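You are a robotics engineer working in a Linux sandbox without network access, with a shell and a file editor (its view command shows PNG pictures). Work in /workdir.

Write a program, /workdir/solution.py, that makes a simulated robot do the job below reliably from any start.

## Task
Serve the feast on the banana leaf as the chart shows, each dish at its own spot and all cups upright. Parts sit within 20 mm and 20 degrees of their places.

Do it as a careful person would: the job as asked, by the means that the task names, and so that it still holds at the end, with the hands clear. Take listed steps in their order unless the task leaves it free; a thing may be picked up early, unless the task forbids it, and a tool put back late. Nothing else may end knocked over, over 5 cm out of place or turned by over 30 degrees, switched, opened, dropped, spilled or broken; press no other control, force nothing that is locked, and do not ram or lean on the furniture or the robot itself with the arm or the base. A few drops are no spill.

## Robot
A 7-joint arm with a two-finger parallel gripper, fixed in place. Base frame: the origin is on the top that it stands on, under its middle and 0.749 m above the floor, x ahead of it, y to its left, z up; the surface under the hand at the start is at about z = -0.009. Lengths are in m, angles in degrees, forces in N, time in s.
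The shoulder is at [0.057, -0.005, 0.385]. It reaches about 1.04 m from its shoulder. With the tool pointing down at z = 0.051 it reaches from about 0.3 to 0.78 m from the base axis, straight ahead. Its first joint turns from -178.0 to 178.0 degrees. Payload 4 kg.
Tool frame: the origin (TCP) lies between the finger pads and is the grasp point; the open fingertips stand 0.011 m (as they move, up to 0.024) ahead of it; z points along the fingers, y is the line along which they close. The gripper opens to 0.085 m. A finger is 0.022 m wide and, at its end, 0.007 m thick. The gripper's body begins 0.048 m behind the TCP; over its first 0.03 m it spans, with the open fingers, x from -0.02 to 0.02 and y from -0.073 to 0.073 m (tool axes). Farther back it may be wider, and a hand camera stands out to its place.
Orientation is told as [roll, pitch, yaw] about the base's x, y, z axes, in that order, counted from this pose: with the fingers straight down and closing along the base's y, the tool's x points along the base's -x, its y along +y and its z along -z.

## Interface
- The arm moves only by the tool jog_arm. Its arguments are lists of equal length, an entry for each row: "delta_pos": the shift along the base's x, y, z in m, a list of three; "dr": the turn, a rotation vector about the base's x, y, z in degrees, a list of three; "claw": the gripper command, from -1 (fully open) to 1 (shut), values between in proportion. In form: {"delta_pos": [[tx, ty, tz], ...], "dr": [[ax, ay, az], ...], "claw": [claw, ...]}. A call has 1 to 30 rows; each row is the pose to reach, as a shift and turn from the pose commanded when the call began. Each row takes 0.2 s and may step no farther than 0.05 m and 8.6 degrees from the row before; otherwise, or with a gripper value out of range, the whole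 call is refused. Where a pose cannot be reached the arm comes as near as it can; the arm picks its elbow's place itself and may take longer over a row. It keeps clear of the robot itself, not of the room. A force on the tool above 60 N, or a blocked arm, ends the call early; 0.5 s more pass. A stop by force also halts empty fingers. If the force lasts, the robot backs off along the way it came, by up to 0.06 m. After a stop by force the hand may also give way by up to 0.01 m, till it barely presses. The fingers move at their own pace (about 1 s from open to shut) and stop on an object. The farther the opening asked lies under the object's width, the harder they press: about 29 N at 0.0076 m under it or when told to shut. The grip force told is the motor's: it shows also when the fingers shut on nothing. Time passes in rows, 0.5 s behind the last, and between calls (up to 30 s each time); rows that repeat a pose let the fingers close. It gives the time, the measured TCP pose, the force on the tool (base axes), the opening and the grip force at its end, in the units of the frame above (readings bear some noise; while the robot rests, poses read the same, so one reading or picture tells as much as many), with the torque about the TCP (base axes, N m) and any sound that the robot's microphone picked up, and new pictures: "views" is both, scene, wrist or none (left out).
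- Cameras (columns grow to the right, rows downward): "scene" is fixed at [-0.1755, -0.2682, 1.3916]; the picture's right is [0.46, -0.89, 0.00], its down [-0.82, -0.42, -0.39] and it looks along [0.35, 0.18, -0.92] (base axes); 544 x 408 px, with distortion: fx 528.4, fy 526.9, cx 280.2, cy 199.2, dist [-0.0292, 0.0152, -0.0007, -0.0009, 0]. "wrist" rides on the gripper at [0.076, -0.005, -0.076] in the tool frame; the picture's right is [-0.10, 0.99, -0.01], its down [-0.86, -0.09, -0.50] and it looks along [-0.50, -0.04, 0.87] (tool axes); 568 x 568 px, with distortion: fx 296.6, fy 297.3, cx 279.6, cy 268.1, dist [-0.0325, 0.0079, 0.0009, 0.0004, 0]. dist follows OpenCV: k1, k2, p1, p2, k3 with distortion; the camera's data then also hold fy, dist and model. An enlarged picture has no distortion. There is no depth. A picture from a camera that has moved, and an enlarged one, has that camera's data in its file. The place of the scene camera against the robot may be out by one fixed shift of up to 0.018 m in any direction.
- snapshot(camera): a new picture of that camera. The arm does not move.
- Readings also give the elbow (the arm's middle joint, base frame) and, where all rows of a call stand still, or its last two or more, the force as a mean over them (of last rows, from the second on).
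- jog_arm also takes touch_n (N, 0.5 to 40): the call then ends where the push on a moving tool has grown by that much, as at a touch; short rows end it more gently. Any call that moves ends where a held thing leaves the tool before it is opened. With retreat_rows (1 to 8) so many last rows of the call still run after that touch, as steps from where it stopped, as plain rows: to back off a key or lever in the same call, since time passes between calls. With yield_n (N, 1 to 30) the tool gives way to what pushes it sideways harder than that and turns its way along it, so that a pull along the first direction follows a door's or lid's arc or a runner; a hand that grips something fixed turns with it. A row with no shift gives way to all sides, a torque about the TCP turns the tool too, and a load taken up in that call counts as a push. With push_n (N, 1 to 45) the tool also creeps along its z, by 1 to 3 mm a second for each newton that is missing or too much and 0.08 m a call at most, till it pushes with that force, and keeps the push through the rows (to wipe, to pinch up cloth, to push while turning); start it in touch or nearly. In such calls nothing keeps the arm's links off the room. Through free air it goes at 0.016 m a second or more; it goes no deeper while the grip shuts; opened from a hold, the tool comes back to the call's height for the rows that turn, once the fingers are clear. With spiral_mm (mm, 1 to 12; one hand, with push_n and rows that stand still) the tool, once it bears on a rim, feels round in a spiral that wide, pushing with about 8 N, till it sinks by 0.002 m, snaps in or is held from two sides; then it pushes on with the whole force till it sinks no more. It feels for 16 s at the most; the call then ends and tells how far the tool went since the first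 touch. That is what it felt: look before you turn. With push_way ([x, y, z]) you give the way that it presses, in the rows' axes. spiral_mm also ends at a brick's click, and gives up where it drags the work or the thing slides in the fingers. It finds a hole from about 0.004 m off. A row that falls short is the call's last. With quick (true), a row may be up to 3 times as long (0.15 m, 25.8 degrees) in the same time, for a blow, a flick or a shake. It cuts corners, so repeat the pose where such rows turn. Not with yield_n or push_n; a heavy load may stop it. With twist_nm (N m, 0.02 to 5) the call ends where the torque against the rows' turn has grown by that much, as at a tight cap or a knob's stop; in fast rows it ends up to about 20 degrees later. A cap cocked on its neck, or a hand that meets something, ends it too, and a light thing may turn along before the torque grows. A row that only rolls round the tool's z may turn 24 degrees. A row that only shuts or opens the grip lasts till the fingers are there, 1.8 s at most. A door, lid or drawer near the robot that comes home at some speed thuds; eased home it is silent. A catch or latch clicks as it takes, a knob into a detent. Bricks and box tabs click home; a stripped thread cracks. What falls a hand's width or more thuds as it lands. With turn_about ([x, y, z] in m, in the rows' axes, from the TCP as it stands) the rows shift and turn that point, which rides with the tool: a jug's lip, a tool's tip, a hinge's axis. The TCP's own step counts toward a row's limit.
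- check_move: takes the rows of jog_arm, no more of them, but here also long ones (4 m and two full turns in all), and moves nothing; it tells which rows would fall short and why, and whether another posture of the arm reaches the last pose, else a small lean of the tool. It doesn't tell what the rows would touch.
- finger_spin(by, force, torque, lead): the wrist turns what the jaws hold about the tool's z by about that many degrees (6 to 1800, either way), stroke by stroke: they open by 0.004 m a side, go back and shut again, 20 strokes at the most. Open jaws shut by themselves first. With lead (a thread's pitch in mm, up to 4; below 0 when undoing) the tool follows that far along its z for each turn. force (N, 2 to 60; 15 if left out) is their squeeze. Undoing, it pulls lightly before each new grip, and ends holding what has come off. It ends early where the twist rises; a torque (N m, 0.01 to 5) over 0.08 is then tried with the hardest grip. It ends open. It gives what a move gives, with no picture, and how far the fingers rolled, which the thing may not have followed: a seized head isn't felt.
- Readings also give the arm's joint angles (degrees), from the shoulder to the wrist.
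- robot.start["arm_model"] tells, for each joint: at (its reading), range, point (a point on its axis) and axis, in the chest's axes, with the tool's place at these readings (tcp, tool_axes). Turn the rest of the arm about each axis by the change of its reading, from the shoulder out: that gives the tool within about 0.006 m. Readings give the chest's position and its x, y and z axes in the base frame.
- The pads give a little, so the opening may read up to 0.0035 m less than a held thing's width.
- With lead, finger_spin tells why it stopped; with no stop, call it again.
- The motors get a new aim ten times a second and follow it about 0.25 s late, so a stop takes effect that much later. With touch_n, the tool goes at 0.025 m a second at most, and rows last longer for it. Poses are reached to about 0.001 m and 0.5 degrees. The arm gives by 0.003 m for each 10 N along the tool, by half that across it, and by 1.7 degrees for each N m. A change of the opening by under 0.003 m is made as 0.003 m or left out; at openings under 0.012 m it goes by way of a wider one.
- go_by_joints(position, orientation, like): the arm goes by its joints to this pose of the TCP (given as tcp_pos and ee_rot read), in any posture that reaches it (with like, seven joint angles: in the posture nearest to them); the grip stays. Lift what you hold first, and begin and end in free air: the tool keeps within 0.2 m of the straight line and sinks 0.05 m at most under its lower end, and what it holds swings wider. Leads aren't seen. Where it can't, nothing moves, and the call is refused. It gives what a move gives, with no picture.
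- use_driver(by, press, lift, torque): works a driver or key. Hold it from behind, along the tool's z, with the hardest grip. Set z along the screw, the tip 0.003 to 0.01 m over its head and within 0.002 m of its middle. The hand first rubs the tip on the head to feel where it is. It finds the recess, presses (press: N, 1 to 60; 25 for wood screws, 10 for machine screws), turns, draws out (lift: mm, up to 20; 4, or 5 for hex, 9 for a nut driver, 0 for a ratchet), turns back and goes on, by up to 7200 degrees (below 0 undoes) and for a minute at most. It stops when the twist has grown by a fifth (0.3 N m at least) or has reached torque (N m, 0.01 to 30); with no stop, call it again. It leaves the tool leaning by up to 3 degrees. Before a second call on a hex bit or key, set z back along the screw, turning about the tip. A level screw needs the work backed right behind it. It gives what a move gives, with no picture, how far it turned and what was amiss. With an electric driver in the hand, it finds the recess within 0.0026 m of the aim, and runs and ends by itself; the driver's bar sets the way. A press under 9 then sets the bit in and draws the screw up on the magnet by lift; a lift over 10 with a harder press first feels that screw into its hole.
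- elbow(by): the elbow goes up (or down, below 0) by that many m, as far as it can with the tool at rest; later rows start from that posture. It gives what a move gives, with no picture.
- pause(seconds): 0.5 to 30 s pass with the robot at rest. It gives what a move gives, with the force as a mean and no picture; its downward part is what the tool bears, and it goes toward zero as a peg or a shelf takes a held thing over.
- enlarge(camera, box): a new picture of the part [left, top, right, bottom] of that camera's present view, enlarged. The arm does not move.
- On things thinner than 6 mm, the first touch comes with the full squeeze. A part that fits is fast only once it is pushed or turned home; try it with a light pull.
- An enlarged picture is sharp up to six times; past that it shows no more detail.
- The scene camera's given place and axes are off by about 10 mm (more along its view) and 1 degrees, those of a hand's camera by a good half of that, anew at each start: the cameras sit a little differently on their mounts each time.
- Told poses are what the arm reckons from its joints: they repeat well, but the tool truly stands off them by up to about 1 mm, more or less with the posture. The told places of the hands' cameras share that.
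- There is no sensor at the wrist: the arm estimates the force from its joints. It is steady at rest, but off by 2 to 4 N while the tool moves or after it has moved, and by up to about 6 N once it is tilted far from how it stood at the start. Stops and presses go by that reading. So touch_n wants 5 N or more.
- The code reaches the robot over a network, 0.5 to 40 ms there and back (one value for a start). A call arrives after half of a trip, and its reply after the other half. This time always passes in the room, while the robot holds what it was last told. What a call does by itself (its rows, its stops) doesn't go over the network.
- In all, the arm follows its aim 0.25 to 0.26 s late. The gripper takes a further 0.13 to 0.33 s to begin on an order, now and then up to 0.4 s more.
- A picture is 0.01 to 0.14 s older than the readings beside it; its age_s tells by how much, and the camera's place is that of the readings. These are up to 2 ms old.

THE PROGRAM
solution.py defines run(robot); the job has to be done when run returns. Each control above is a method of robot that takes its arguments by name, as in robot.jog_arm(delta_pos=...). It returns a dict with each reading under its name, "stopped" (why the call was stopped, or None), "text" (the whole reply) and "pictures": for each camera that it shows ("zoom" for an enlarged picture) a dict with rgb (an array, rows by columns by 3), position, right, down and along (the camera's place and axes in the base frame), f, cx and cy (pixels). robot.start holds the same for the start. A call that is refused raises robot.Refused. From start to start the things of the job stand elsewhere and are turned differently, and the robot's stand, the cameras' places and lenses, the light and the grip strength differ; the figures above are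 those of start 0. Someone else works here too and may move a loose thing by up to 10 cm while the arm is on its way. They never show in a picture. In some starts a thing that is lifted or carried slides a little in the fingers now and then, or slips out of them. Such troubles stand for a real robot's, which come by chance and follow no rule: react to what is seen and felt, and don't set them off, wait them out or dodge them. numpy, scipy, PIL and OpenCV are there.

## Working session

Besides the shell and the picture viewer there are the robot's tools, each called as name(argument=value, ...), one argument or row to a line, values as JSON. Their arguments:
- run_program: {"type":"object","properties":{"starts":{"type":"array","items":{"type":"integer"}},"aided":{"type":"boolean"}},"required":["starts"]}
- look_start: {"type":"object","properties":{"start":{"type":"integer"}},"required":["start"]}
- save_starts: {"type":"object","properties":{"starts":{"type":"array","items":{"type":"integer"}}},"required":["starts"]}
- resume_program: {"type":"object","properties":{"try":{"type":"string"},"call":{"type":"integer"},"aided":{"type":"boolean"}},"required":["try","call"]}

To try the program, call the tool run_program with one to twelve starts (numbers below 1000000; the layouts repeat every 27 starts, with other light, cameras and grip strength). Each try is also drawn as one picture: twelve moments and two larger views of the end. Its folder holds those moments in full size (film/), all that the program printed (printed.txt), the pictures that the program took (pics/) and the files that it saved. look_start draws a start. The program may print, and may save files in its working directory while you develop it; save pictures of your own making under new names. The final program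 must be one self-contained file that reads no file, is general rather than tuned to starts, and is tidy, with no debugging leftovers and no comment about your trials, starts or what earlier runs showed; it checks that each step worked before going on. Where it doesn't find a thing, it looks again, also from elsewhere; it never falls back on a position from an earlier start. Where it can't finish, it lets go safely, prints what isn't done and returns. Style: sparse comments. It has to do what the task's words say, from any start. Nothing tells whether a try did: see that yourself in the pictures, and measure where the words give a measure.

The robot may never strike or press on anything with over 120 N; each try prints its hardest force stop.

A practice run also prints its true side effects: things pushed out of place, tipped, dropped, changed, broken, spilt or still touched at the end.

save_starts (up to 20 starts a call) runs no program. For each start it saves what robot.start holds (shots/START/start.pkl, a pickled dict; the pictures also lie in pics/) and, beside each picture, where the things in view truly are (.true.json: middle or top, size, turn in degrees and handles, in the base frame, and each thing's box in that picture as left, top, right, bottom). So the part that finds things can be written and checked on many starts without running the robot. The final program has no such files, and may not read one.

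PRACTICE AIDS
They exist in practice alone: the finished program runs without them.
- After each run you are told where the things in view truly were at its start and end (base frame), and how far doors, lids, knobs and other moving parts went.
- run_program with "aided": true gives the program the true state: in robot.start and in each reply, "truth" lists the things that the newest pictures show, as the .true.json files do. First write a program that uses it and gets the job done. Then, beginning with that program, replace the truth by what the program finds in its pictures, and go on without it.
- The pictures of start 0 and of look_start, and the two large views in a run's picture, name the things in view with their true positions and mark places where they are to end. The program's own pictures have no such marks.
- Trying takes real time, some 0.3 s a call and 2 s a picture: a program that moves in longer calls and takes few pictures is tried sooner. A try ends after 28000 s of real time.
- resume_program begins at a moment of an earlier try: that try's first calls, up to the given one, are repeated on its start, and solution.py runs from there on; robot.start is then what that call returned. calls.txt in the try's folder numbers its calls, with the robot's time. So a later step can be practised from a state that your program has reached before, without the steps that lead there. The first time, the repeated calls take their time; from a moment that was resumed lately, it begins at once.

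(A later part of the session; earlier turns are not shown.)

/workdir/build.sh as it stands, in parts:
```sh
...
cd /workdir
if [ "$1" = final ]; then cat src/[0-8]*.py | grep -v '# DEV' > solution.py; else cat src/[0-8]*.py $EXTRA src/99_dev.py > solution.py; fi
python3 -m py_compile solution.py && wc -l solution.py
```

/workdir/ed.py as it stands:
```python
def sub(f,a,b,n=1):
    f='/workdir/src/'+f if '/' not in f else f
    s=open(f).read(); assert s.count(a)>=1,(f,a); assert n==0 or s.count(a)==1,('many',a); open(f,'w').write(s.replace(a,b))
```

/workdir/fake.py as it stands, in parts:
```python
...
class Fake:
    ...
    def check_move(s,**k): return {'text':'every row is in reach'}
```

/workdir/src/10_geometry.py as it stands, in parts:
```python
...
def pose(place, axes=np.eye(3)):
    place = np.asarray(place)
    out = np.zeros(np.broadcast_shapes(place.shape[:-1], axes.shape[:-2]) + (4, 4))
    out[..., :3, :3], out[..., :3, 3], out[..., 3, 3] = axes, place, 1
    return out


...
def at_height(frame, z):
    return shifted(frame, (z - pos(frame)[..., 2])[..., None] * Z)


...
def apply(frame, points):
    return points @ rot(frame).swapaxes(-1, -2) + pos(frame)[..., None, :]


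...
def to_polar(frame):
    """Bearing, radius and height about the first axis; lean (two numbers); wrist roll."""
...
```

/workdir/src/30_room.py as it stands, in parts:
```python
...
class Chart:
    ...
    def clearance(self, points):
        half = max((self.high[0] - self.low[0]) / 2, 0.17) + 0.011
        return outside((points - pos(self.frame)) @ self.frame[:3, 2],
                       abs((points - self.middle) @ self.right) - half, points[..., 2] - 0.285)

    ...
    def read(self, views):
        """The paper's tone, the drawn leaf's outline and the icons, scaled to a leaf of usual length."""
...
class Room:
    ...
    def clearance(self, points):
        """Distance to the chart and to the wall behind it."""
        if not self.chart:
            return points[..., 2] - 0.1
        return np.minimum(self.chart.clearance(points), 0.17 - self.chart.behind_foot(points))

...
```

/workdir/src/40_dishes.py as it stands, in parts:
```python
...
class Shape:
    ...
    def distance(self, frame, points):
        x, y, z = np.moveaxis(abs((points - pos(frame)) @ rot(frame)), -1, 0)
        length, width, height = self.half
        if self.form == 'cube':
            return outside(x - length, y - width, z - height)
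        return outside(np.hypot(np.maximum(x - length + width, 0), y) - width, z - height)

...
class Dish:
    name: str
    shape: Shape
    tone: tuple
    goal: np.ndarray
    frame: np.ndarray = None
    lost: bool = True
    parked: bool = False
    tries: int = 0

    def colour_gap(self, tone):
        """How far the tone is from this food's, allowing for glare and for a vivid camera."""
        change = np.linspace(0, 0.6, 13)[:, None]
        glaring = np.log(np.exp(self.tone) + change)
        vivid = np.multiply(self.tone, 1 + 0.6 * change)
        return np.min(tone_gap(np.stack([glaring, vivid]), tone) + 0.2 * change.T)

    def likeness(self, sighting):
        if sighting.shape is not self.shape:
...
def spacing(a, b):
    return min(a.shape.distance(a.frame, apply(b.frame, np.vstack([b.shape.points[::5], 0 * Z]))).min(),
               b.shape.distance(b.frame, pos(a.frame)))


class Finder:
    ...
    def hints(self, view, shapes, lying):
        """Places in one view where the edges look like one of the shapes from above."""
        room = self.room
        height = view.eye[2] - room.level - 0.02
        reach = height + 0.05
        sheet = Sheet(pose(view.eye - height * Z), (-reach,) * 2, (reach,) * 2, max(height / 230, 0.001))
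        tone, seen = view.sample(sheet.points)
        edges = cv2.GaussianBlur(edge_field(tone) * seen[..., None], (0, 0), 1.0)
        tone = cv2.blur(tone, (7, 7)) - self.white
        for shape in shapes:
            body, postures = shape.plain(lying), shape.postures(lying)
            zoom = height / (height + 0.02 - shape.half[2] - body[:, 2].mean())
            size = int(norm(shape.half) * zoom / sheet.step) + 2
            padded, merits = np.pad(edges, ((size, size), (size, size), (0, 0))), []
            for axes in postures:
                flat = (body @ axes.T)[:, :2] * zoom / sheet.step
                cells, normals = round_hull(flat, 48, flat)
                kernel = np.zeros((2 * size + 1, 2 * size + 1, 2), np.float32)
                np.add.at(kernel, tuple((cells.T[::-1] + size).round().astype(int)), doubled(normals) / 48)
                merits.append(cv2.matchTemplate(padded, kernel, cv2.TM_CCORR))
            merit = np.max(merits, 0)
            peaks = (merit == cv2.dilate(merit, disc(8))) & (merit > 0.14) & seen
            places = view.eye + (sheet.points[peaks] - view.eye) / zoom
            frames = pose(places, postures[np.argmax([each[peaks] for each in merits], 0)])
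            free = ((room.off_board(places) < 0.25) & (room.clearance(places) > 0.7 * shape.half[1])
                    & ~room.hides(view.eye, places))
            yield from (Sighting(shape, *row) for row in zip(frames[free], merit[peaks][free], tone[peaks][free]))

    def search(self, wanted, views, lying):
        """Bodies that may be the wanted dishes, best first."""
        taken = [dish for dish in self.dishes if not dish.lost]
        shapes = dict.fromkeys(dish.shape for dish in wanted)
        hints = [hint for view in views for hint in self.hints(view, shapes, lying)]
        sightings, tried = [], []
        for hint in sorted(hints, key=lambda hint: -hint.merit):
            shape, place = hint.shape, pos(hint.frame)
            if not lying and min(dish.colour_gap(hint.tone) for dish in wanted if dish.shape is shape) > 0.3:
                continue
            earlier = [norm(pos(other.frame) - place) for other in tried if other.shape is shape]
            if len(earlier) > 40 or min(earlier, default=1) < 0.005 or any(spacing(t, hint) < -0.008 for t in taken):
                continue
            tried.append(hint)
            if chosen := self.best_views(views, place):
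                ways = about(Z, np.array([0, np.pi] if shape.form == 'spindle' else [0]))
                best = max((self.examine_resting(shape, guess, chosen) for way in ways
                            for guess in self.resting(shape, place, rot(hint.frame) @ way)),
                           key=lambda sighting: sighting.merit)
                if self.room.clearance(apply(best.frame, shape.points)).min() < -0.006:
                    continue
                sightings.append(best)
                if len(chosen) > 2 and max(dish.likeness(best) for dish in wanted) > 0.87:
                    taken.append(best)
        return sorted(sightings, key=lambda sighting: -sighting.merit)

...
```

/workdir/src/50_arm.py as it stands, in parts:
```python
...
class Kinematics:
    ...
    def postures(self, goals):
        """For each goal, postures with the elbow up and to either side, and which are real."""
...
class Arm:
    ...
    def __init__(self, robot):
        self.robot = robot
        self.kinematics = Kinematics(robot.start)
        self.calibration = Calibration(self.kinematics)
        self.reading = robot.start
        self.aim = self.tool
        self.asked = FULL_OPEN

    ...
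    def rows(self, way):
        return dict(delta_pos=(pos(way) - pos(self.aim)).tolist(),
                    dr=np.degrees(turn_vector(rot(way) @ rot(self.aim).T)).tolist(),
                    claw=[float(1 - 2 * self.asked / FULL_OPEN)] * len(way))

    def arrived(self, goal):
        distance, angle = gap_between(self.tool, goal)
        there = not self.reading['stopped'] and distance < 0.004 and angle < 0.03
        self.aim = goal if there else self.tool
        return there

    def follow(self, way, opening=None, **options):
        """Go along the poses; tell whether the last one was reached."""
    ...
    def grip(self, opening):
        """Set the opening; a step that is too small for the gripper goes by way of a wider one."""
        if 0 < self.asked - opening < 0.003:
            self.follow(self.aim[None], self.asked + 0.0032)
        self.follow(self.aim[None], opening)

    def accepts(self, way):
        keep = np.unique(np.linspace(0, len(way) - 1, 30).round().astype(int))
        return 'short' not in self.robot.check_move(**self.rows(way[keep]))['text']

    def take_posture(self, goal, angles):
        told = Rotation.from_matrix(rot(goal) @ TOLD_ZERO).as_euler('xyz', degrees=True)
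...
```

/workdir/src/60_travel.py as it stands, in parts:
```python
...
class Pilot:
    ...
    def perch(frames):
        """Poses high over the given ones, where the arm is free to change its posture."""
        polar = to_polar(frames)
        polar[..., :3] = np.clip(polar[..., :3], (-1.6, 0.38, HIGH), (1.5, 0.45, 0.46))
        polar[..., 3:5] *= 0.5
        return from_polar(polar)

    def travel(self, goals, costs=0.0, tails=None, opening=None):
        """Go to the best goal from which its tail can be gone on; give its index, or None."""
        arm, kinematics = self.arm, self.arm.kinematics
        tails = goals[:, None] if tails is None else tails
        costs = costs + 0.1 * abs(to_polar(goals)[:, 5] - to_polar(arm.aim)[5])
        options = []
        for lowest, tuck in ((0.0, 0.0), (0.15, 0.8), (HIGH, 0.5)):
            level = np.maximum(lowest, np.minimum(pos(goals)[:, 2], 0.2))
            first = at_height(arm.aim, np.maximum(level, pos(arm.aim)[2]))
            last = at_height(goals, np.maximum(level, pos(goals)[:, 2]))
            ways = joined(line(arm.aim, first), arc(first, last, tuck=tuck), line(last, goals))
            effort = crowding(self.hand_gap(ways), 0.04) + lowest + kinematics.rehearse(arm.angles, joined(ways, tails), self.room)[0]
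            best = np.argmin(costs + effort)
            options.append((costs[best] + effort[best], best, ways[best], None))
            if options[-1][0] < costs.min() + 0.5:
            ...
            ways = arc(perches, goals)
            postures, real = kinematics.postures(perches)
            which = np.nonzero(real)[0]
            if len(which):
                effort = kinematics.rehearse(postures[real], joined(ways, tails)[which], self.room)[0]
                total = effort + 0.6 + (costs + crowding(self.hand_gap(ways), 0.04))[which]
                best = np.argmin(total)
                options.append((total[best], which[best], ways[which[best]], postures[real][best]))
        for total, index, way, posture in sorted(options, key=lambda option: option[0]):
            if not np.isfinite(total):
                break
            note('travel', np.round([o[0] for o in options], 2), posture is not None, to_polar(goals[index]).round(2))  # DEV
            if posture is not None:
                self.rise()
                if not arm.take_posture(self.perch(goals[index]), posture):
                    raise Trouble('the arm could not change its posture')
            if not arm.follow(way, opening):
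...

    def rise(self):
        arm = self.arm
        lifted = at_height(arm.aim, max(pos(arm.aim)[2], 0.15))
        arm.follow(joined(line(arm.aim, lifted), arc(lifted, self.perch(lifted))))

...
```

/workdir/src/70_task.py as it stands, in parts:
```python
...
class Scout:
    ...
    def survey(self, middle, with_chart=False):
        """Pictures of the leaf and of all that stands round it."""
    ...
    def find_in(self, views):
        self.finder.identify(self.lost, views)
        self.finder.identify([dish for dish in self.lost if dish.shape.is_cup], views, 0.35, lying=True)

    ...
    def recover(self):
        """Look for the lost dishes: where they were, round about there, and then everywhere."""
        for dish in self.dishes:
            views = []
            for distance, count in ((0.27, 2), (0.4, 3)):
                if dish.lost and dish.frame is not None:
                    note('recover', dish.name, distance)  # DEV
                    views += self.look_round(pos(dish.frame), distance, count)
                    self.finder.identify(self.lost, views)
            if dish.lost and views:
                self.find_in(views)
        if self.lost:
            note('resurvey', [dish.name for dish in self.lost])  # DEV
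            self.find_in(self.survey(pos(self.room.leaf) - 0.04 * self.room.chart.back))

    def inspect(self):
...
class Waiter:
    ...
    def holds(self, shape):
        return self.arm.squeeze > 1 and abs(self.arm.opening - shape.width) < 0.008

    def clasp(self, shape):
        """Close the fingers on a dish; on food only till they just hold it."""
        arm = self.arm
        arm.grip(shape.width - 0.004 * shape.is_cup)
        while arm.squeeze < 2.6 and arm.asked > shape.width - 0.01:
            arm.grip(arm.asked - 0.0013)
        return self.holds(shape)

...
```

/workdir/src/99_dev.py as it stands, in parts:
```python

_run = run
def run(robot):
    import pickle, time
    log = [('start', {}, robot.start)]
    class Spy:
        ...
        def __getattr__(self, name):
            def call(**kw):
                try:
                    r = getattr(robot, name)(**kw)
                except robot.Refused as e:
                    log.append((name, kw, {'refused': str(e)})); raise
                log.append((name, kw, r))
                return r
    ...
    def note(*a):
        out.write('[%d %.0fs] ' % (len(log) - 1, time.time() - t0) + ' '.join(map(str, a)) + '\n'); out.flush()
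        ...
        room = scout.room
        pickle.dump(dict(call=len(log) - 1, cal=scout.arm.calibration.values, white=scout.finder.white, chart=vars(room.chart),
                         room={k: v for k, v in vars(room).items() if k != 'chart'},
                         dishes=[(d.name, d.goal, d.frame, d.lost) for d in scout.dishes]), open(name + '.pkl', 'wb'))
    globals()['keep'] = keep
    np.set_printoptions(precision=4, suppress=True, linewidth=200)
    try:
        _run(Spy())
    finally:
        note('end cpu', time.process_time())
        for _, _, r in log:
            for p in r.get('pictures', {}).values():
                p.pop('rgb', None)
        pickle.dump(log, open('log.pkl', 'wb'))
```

```bash
cd /workdir && cat > tmp/fix.py <<'E'
import sys;sys.path.insert(0,'/workdir')
from ed import sub
sub('40_dishes.py','''    return min(a.shape.distance(a.frame, apply(b.frame, np.vstack([b.shape.points[::5], 0 * Z]))).min(),
               b.shape.distance(b.frame, pos(a.frame)))
''','''    """The gap between two bodies as seen from above; below zero where they overlap."""
    beside = at_height(b.frame, pos(a.frame)[2])
    return min(a.shape.distance(a.frame, apply(beside, np.vstack([b.shape.points[::5], 0 * Z]))).min(),
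               b.shape.distance(beside, pos(a.frame)))
''')
sub('40_dishes.py','''            frames = pose(places, postures[np.argmax([each[peaks] for each in merits], 0)])
''','''            frames = pose(places, postures[np.argmax([each[peaks] for each in merits], 0)])
''')
sub('40_dishes.py','''        taken = [dish for dish in self.dishes if not dish.lost]
        shapes''','''        known = [dish for dish in self.dishes if not dish.lost]
        taken = list(known)
        shapes''')
sub('40_dishes.py','''                if self.room.clearance(apply(best.frame, shape.points)).min() < -0.006:
                    continue
''','''                if min(self.room.clearance(apply(best.frame, shape.points)).min(),
                       *(spacing(dish, best) for dish in known), 0) < -0.006:
                    continue
''')
sub('40_dishes.py','''    tries: int = 0
''','''    tries: int = 0
    searches: int = 0
''')
sub('50_arm.py','''        self.aim = self.tool
        self.asked''','''        self.asked''')
sub('50_arm.py','''        there = not self.reading['stopped'] and distance < 0.004 and angle < 0.03
        self.aim = goal if there else self.tool
        return there
''','''        return not self.reading['stopped'] and distance < 0.004 and angle < 0.03
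''')
sub('50_arm.py','''            self.follow(self.aim[None], self.asked + 0.0032)''','''            self.follow(self.aim[None], self.asked + 0.0036)''')
sub('50_arm.py','''    def accepts(self, way):
        keep = np.unique(np.linspace(0, len(way) - 1, 30).round().astype(int))
        return 'short' not in self.robot.check_move(**self.rows(way[keep]))['text']

''','')
for f in ('50_arm.py','60_travel.py','70_task.py'): sub(f,'.aim','.tool',0)
sub('60_travel.py','''    def travel(self, goals, costs=0.0, tails=None, opening=None):
        """Go to the best goal from which its tail can be gone on; give its index, or None."""
        arm, kinematics = self.arm, self.arm.kinematics
        tails = goals[:, None] if tails is None else tails
''','''    def plan(self, goals, costs, tails, direct):
        """The cheapest way to a goal and on along its tail: cost, goal's index, way, posture to take first."""
        arm, kinematics = self.arm, self.arm.kinematics
''')
sub('60_travel.py','''        options = []
        for lowest, tuck in ((0.0, 0.0), (0.15, 0.8), (HIGH, 0.5)):''','''        options = [(np.inf, None, None, None)]
        for lowest, tuck in ((0.0, 0.0), (0.15, 0.8), (HIGH, 0.5)) if direct else ():''')
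s=open('/workdir/src/60_travel.py').read()
a=s.index('        for total, index, way, posture in sorted');b=s.index('    def rise')
s=s[:a]+'''        return min(options, key=lambda option: option[0])

    def travel(self, goals, costs=0.0, tails=None, opening=None):
        """Go to the best goal from which its tail can be gone on; give its index, or None."""
        arm = self.arm
        for attempt in range(3):
            cost, index, way, posture = self.plan(goals, costs, goals[:, None] if tails is None else tails, not attempt)
            if not np.isfinite(cost):
                break
            note('travel', round(cost, 2), posture is not None, to_polar(goals[index]).round(2))  # DEV
            if posture is not None:
                self.rise()
            if (posture is None or arm.take_posture(self.perch(goals[index]), posture)) and arm.follow(way, opening):
                return index
            note('TRAVEL STOPPED', arm.reading['text'])  # DEV
        return None

'''+s[b:]
open('/workdir/src/60_travel.py','w').write(s)
sub('70_task.py','''        for dish in self.dishes:
            views = []
''','''        sought = [dish for dish in self.lost if dish.searches < 1]
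        for dish in sought:
            views = []
''')
sub('70_task.py','''        if self.lost:
            note('resurvey', [dish.name for dish in self.lost])  # DEV
            self.find_in(self.survey(pos(self.room.leaf) - 0.04 * self.room.chart.back))
''','''        if any(dish.lost for dish in sought):
            note('resurvey', [dish.name for dish in self.lost])  # DEV
            self.find_in(self.survey(pos(self.room.leaf) - 0.04 * self.room.chart.back))
        for dish in sought:
            dish.searches += dish.lost
''')
sub('70_task.py','''        return self.arm.squeeze > 1 and abs(self.arm.opening - shape.width) < 0.008
''','''        """Tell whether the fingers press on the dish; a faint reading is taken again."""
        arm = self.arm
        for _ in range(3):
            if arm.squeeze > 0.45:
                return abs(arm.opening - shape.width) < 0.008
            arm.grip(arm.asked)
        return False
''')
sub('70_task.py','''        """Close the fingers on a dish; on food only till they just hold it."""
        arm = self.arm
        arm.grip(shape.width - 0.004 * shape.is_cup)
        while arm.squeeze < 2.6 and arm.asked > shape.width - 0.01:
            arm.grip(arm.asked - 0.0013)
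''','''        """Close the fingers on a dish; on soft food only till they just hold it."""
        arm = self.arm
        arm.grip(shape.width + (0.0005 if shape.is_soft else -0.005))
        while shape.is_soft and arm.squeeze < 1.2 and arm.asked > shape.width - 0.007:
            arm.grip(arm.asked - 0.00035)
''')
sub('99_dev.py','''            def call(**kw):
''','''            def call(**kw):
                if len(log) > LIMIT: raise Enough()
''')
sub('99_dev.py','''_run = run
''','''_run = run
LIMIT = 800
class Enough(BaseException): pass
''')
sub('99_dev.py','''    finally:
''','''    except Enough:
        print('DEV call limit')
    finally:
''')
E
python3 tmp/fix.py && ./build.sh
```

```text
1757 solution.py
```

run_program(
  starts=[216,218,219],
  aided=true,
)

```text
start 216: the program ran to its end; ended at 876 s after 379 calls; force stops 0; side effects: none; picture: runs/019_start216/film.png
truly, at the start (base frame, m): thoran cup middle [0.362, -0.402, 0.018], turned -25.0 degrees; curd relish cup middle [0.334, 0.279, 0.018], turned 165.0 degrees; beetroot relish cup middle [0.418, 0.195, 0.018], turned 64.0 degrees; avial cup middle [0.307, 0.215, 0.018], turned 159.0 degrees; fried bean cup middle [0.262, -0.225, 0.02], turned 45.0 degrees; pumpkin curry cup middle [0.561, -0.325, 0.018], turned 74.0 degrees; ginger pickle cup middle [0.446, -0.408, 0.015], turned 33.0 degrees; mango pickle cup middle [0.335, -0.301, 0.015], turned -33.0 degrees; lime pickle cup middle [0.194, 0.327, 0.015], turned 23.0 degrees; jaggery payasam tumbler middle [0.482, 0.395, 0.031], turned -11.0 degrees; milk payasam tumbler middle [0.473, -0.502, 0.031], turned -56.0 degrees; red rice mound middle [0.359, 0.076, 0.023], turned 17.0 degrees; red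 rice mound middle [0.459, 0.268, 0.021], turned 72.0 degrees; small pappadam middle [0.237, -0.491, 0.012], turned 124.0 degrees; rice fritter middle [0.455, 0.081, 0.019], turned 75.0 degrees; jaggery banana chunk middle [0.357, 0.137, 0.014], turned -22.0 degrees
truly, at the end (base frame, m): thoran cup middle [0.462, -0.164, 0.02], turned 4.0 degrees; curd relish cup middle [0.454, -0.03, 0.02], turned 112.0 degrees; beetroot relish cup middle [0.457, -0.096, 0.02], turned 33.0 degrees; fried bean cup middle [0.391, -0.167, 0.02], turned 64.0 degrees; pumpkin curry cup middle [0.395, -0.233, 0.02], turned 76.0 degrees; ginger pickle cup middle [0.428, 0.087, 0.017], turned 85.0 degrees; mango pickle cup middle [0.45, 0.033, 0.017], turned 17.0 degrees; lime pickle cup middle [0.393, 0.03, 0.017], turned -37.0 degrees; jaggery payasam tumbler middle [0.286, -0.238, 0.033], turned -99.0 degrees; milk payasam tumbler middle [0.282, -0.171, 0.033], turned -49.0 degrees; red rice mound middle [0.299, -0.025, 0.023], turned -4.0 degrees; red rice mound middle [0.303, -0.094, 0.023], turned 51.0 degrees; small pappadam middle [0.278, 0.047, 0.014], turned -158.0 degrees; rice fritter middle [0.382, -0.067, 0.019], turned 48.0 degrees; jaggery banana chunk middle [0.383, 0.125, 0.014], turned 3.0 degrees; jaggery banana chunk middle [0.374, 0.081, 0.014], turned 3.0 degrees
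The feast is served.

start 218: the program ran to its end; ended at 1188 s after 480 calls; force stops 0; side effects: none; picture: runs/019_start218/film.png
truly, at the start (base frame, m): thoran cup middle [0.521, -0.171, 0.017], turned 115.0 degrees; curd relish cup middle [0.303, 0.339, 0.019], turned -13.0 degrees; beetroot relish cup middle [0.522, 0.1, 0.019], turned -87.0 degrees; avial cup middle [0.054, 0.313, 0.017], turned -25.0 degrees; pumpkin curry cup middle [0.7, 0.038, 0.017], turned 59.0 degrees; ginger pickle cup middle [-0.056, 0.324, 0.015], turned 18.0 degrees; mango pickle cup middle [0.585, -0.072, 0.015], turned 110.0 degrees; lime pickle cup middle [-0.005, 0.36, 0.015], turned 61.0 degrees; jaggery payasam tumbler middle [0.182, 0.406, 0.03], turned 5.0 degrees; milk payasam tumbler middle [0.423, 0.065, 0.031], turned 156.0 degrees; red rice mound middle [0.169, 0.472, 0.021], turned 43.0 degrees; red rice mound middle [0.326, 0.209, 0.023], turned -132.0 degrees; small pappadam middle [0.141, 0.343, 0.012], turned -18.0 degrees; rice fritter middle [0.433, -0.033, 0.017], turned -165.0 degrees; jaggery banana chunk middle [0.112, 0.429, 0.012], turned -171.0 degrees; small banana middle [0.536, 0.001, 0.016], turned -142.0 degrees
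truly, at the end (base frame, m): thoran cup middle [0.48, 0.138, 0.019], turned 157.0 degrees; curd relish cup middle [0.401, 0.236, 0.019], turned -37.0 degrees; beetroot relish cup middle [0.44, 0.187, 0.019], turned -46.0 degrees; avial cup middle [0.52, 0.09, 0.019], turned -100.0 degrees; fried bean cup middle [0.428, 0.098, 0.019], turned -160.0 degrees; pumpkin curry cup middle [0.468, 0.048, 0.019], turned 68.0 degrees; ginger pickle cup middle [0.313, 0.314, 0.016], turned -49.0 degrees; mango pickle cup middle [0.364, 0.283, 0.016], turned 163.0 degrees; lime pickle cup middle [0.321, 0.248, 0.016], turned 2.0 degrees; jaggery payasam tumbler middle [0.386, -0.016, 0.031], turned -76.0 degrees; milk payasam tumbler middle [0.348, 0.033, 0.031], turned 145.0 degrees; red rice mound middle [0.28, 0.156, 0.023], turned 11.0 degrees; red rice mound middle [0.322, 0.104, 0.023], turned -154.0 degrees; small pappadam middle [0.225, 0.197, 0.014], turned 14.0 degrees; rice fritter middle [0.364, 0.169, 0.018], turned -127.0 degrees; jaggery banana chunk middle [0.261, 0.317, 0.014], turned -142.0 degrees
The feast is served.

start 219: the program ran to its end; ended at 846 s after 372 calls; force stops 0; side effects: none; picture: runs/019_start219/film.png
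truly, at the start (base frame, m): thoran cup middle [0.306, 0.252, 0.023], turned 100.0 degrees; curd relish cup middle [0.182, -0.232, 0.023], turned 128.0 degrees; beetroot relish cup middle [0.385, 0.182, 0.023], turned -103.0 degrees; avial cup middle [0.456, -0.488, 0.023], turned 154.0 degrees; fried bean cup middle [0.542, -0.312, 0.023], turned 17.0 degrees; pumpkin curry cup middle [0.384, 0.259, 0.023], turned 102.0 degrees; ginger pickle cup middle [0.202, 0.234, 0.02], turned -171.0 degrees; mango pickle cup middle [0.33, -0.246, 0.022], turned 52.0 degrees; lime pickle cup middle [0.29, 0.343, 0.02], turned 85.0 degrees; jaggery payasam tumbler middle [0.438, 0.046, 0.038], turned -137.0 degrees; milk payasam tumbler middle [0.332, -0.502, 0.036], turned -153.0 degrees; red rice mound middle [0.446, 0.331, 0.027], turned -47.0 degrees; red rice mound middle [0.3, 0.183, 0.027], turned -173.0 degrees; small pappadam middle [0.315, -0.4, 0.017], turned 35.0 degrees; rice fritter middle [0.418, -0.389, 0.022], turned 123.0 degrees; jaggery banana chunk middle [0.443, 0.244, 0.017], turned -153.0 degrees
truly, at the end (base frame, m): thoran cup middle [0.457, -0.184, 0.025], turned 17.0 degrees; curd relish cup middle [0.449, -0.048, 0.025], turned -87.0 degrees; beetroot relish cup middle [0.454, -0.116, 0.025], turned -102.0 degrees; avial cup middle [0.46, -0.254, 0.025], turned 132.0 degrees; fried bean cup middle [0.384, -0.189, 0.025], turned 114.0 degrees; pumpkin curry cup middle [0.388, -0.256, 0.025], turned 15.0 degrees; ginger pickle cup middle [0.423, 0.075, 0.022], turned 135.0 degrees; mango pickle cup middle [0.447, 0.016, 0.022], turned 77.0 degrees; lime pickle cup middle [0.386, 0.015, 0.022], turned 31.0 degrees; jaggery payasam tumbler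 middle [0.275, -0.262, 0.038], turned 168.0 degrees; milk payasam tumbler middle [0.273, -0.195, 0.038], turned -127.0 degrees; red rice mound middle [0.294, -0.114, 0.029], turned -110.0 degrees; red rice mound middle [0.291, -0.043, 0.029], turned 138.0 degrees; small pappadam middle [0.268, 0.029, 0.019], turned 133.0 degrees; rice fritter middle [0.374, -0.083, 0.024], turned 158.0 degrees; jaggery banana chunk middle [0.377, 0.113, 0.019], turned -177.0 degrees
The feast is served.
```

View /workdir/runs/019_start218/film.png

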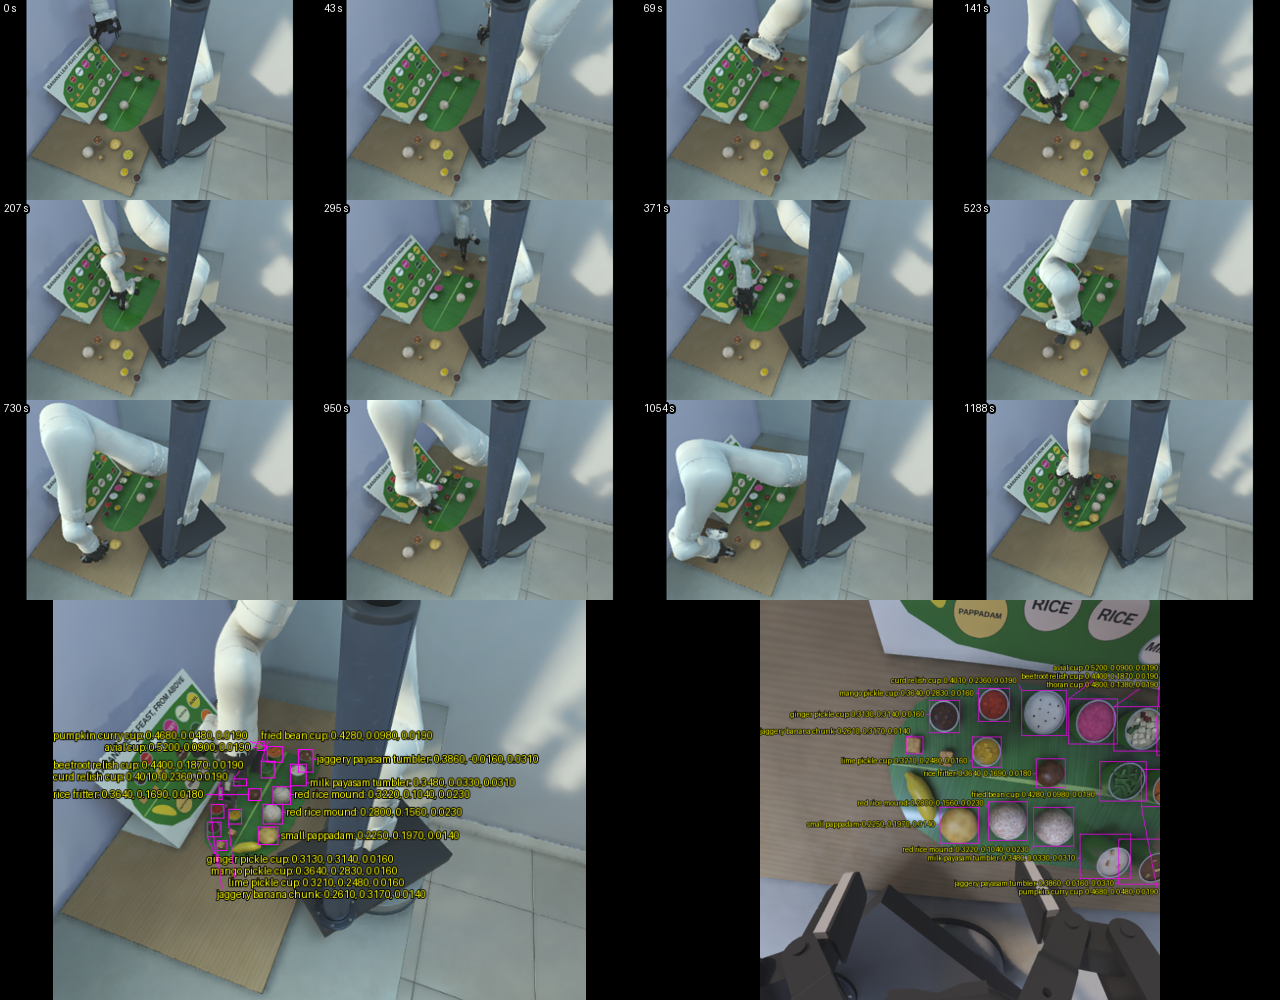

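```bash
cd /workdir && ls runs/019_start218 runs/019_start218/film; for s in 216 218 219; do echo == $s; grep -v -e '\] travel' -e '\] found' -e '\] route' -e '\] down' -e '\] held' -e 'serve' runs/019_start$s/dev.txt | cut -c1-150 | head -40; done; grep -e held -e '\] down' runs/019_start218/dev.txt | cut -c1-110
```

```text
runs/019_start218:
calls.txt
dev.txt
end.pkl
film
film.png
first.pkl
log.pkl
pics
printed.txt
solution.py

runs/019_start218/film:
00_0s.png
01_43s.png
02_69s.png
03_141s.png
04_207s.png
05_295s.png
06_371s.png
07_523s.png
08_730s.png
09_950s.png
10_1054s.png
11_1188s.png
== 216
[42 76s] chart misfit 0.4546112387178982
[90 206s] no route banana
[277 551s] slipped rice t: 639.5
tcp_pos: [0.3026, -0.0984, 0.1051]
ee_rot: [0.0, -15.0, 82.2]
ft_force: [1.1, 2.2, -0.6]
mean force: [1.21, 2.15, -0.46]
ft_torque: [-0.36, 0.36, 0.06]
gripper_width: 0.0536
gripper_force: 0.0
joint angles: [-46.1, 38.8, -11.3, 135.7, -24.6, 14.6, -36.6]
elbow: [0.238, -0.1931, 0.7129]
joints allow a turn about the tool's z of: [190.0, -320.0]
chest position: [0.0002, -0.0001, 0.3846]
chest axes: [[1.0, 0.0, 0.0], [0.0, 1.0, 0.0], [0.0, 0.0, 1.0]]
[280 553s] recover rice 0.27
[285 564s] recover rice 0.4
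[379 751s] end cpu 65.110610192
== 218
[42 80s] chart misfit 0.28020757017370107
[155 347s] recover jaggery payasam 0.27
[161 363s] recover jaggery payasam 0.27
[167 378s] recover jaggery payasam 0.27
[173 394s] recover jaggery payasam 0.27
[179 410s] recover jaggery payasam 0.27
[185 425s] recover jaggery payasam 0.27
[191 441s] recover jaggery payasam 0.27
[199 458s] recover jaggery payasam 0.27
[206 476s] recover jaggery payasam 0.27
[213 494s] recover jaggery payasam 0.27
[221 514s] recover jaggery payasam 0.27
[228 532s] recover jaggery payasam 0.27
[235 549s] recover jaggery payasam 0.27
[250 585s] recover milk payasam 0.27
[266 620s] recover pappadam 0.27
[327 718s] slipped fritter t: 862.3
tcp_pos: [0.4321, -0.0332, 0.0544]
ee_rot: [-0.4, -0.1, 30.2]
ft_force: [-0.7, 1.0, -1.4]
mean force: [-0.73, 1.0, -1.44]
ft_torque: [-0.3, -0.01, -0.35]
gripper_width: 0.0343
gripper_force: 0.0
joint angles: [-2.1, 47.0, 4.1, 121.3, -13.5, 11.8, -131.7]
elbow: [0.3679, -0.017, 0.6711]
joints allow a turn about the tool's z of: [100.0, -360.0]
chest position: [0.0002, -0.0001, 0.3846]
chest axes: [[1.0, 0.0, 0.0], [0.0, 1.0, 0.0], [0.0, 0.0, 1.0]]
[330 721s] recover fritter 0.27
[372 803s] recover milk payasam 0.27
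[403 858s] recover jaggery payasam 0.27
[480 995s] end cpu 96.631948195
== 219
[42 74s] chart misfit 0.26077759858512545
[155 381s] pick failed chunk None 0.0155 0.0 (np.float64(0.0007645843604476936), np.float64(0.004046681428692007))
[157 382s] recover chunk 0.27
[194 462s] recover chunk 0.27
[220 503s] back fritter stopped in row 3: the held thing left the tool; the commanded pose is now the measured one (np.float64(0.3081003436512898), np
[372 761s] end cpu 69.970635708
[47 134s] held curd 0.0479 0.0429 0.0473 18.2
[49 139s] down False [-0.     -0.0005  0.0001] [0.0, 1.3, 0.9] 17.8
[57 154s] held beet 0.0479 0.0429 0.0473 17.6
[59 161s] down True [-0.0001 -0.0006  0.0006] [-1.4, 0.6, 2.8] 18.4
[90 202s] held rice 0.053 0.0497 0.0504 1.5
[92 207s] down False [ 0.0001  0.0008 -0.0001] [-0.8, -0.3, 2.1] 1.7
[101 224s] held milk payasam 0.0443 0.0393 0.0437 17.4
[103 228s] down False [-0.0002 -0.0008  0.0001] [-0.2, 1.1, 0.0] 17.2
[112 245s] held avial 0.0479 0.0429 0.0473 18.1
[115 256s] down False [0.0005 0.0005 0.0004] [-1.1, -0.4, 2.7] 17.5
[124 271s] held thoran 0.0479 0.0429 0.0473 18.1
[126 280s] down True [ 0.0007 -0.0003 -0.    ] [0.7, 1.7, 1.5] 18.5
[135 297s] held mango 0.0348 0.0298 0.0336 17.7
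[137 308s] down True [0.0003 0.0003 0.0015] [-0.9, 0.8, 2.2] 18.1
[147 324s] held ginger 0.0348 0.0298 0.034 17.8
[149 334s] down True [0.0001 0.0002 0.0015] [-1.2, 0.3, 1.5] 17.5
[245 573s] held lime 0.0348 0.0298 0.034 18.3
[247 581s] down False [0.0007 0.0003 0.0001] [-0.8, -0.2, 1.1] 18.2
[261 607s] held chunk 0.0188 0.0138 0.0184 12.7
[263 616s] down False [ 0.0001 -0.      0.0005] [1.1, 0.8, 2.4] 12.4
[277 644s] held pumpkin 0.0479 0.0429 0.0473 18.1
[279 651s] down True [-0.0003  0.0001  0.0011] [-1.0, -0.1, 2.3] 17.5
[288 667s] held beans 0.0479 0.0429 0.0473 17.1
[290 674s] down False [-0.0003  0.0001 -0.    ] [0.0, 1.1, 2.2] 17.3
[323 715s] held fritter 0.0377 0.034 0.0329 15.4
[356 763s] held fritter 0.0377 0.0354 0.0449 1.5
[358 770s] down False [-0.     -0.0006  0.0005] [-0.7, 1.2, 1.9] 0.7
[366 784s] held chunk 0.0188 0.0138 0.0184 13.0
[369 799s] down False [ 0.0004 -0.0004 -0.0003] [-0.3, 1.6, 1.7] 12.7
[397 843s] held banana 0.0255 0.0235 0.0244 1.6
[400 855s] down False [-0.0001  0.      0.0001] [0.4, 0.2, 2.0] 1.5
[430 897s] held rice 0.053 0.0504 0.0508 1.5
[432 907s] down False [-0.0002 -0.      0.0004] [0.9, 2.5, 1.6] 1.9
[453 935s] held pappadam 0.0548 0.0532 0.0536 1.8
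[455 941s] down False [ 0.0004  0.0007 -0.0001] [0.6, 0.9, 2.9] 1.9
[463 953s] held jaggery payasam 0.0443 0.0393 0.0432 17.8
[466 964s] down True [-0.0004 -0.0002 -0.0001] [-0.2, 0.9, 2.2] 18.3
```

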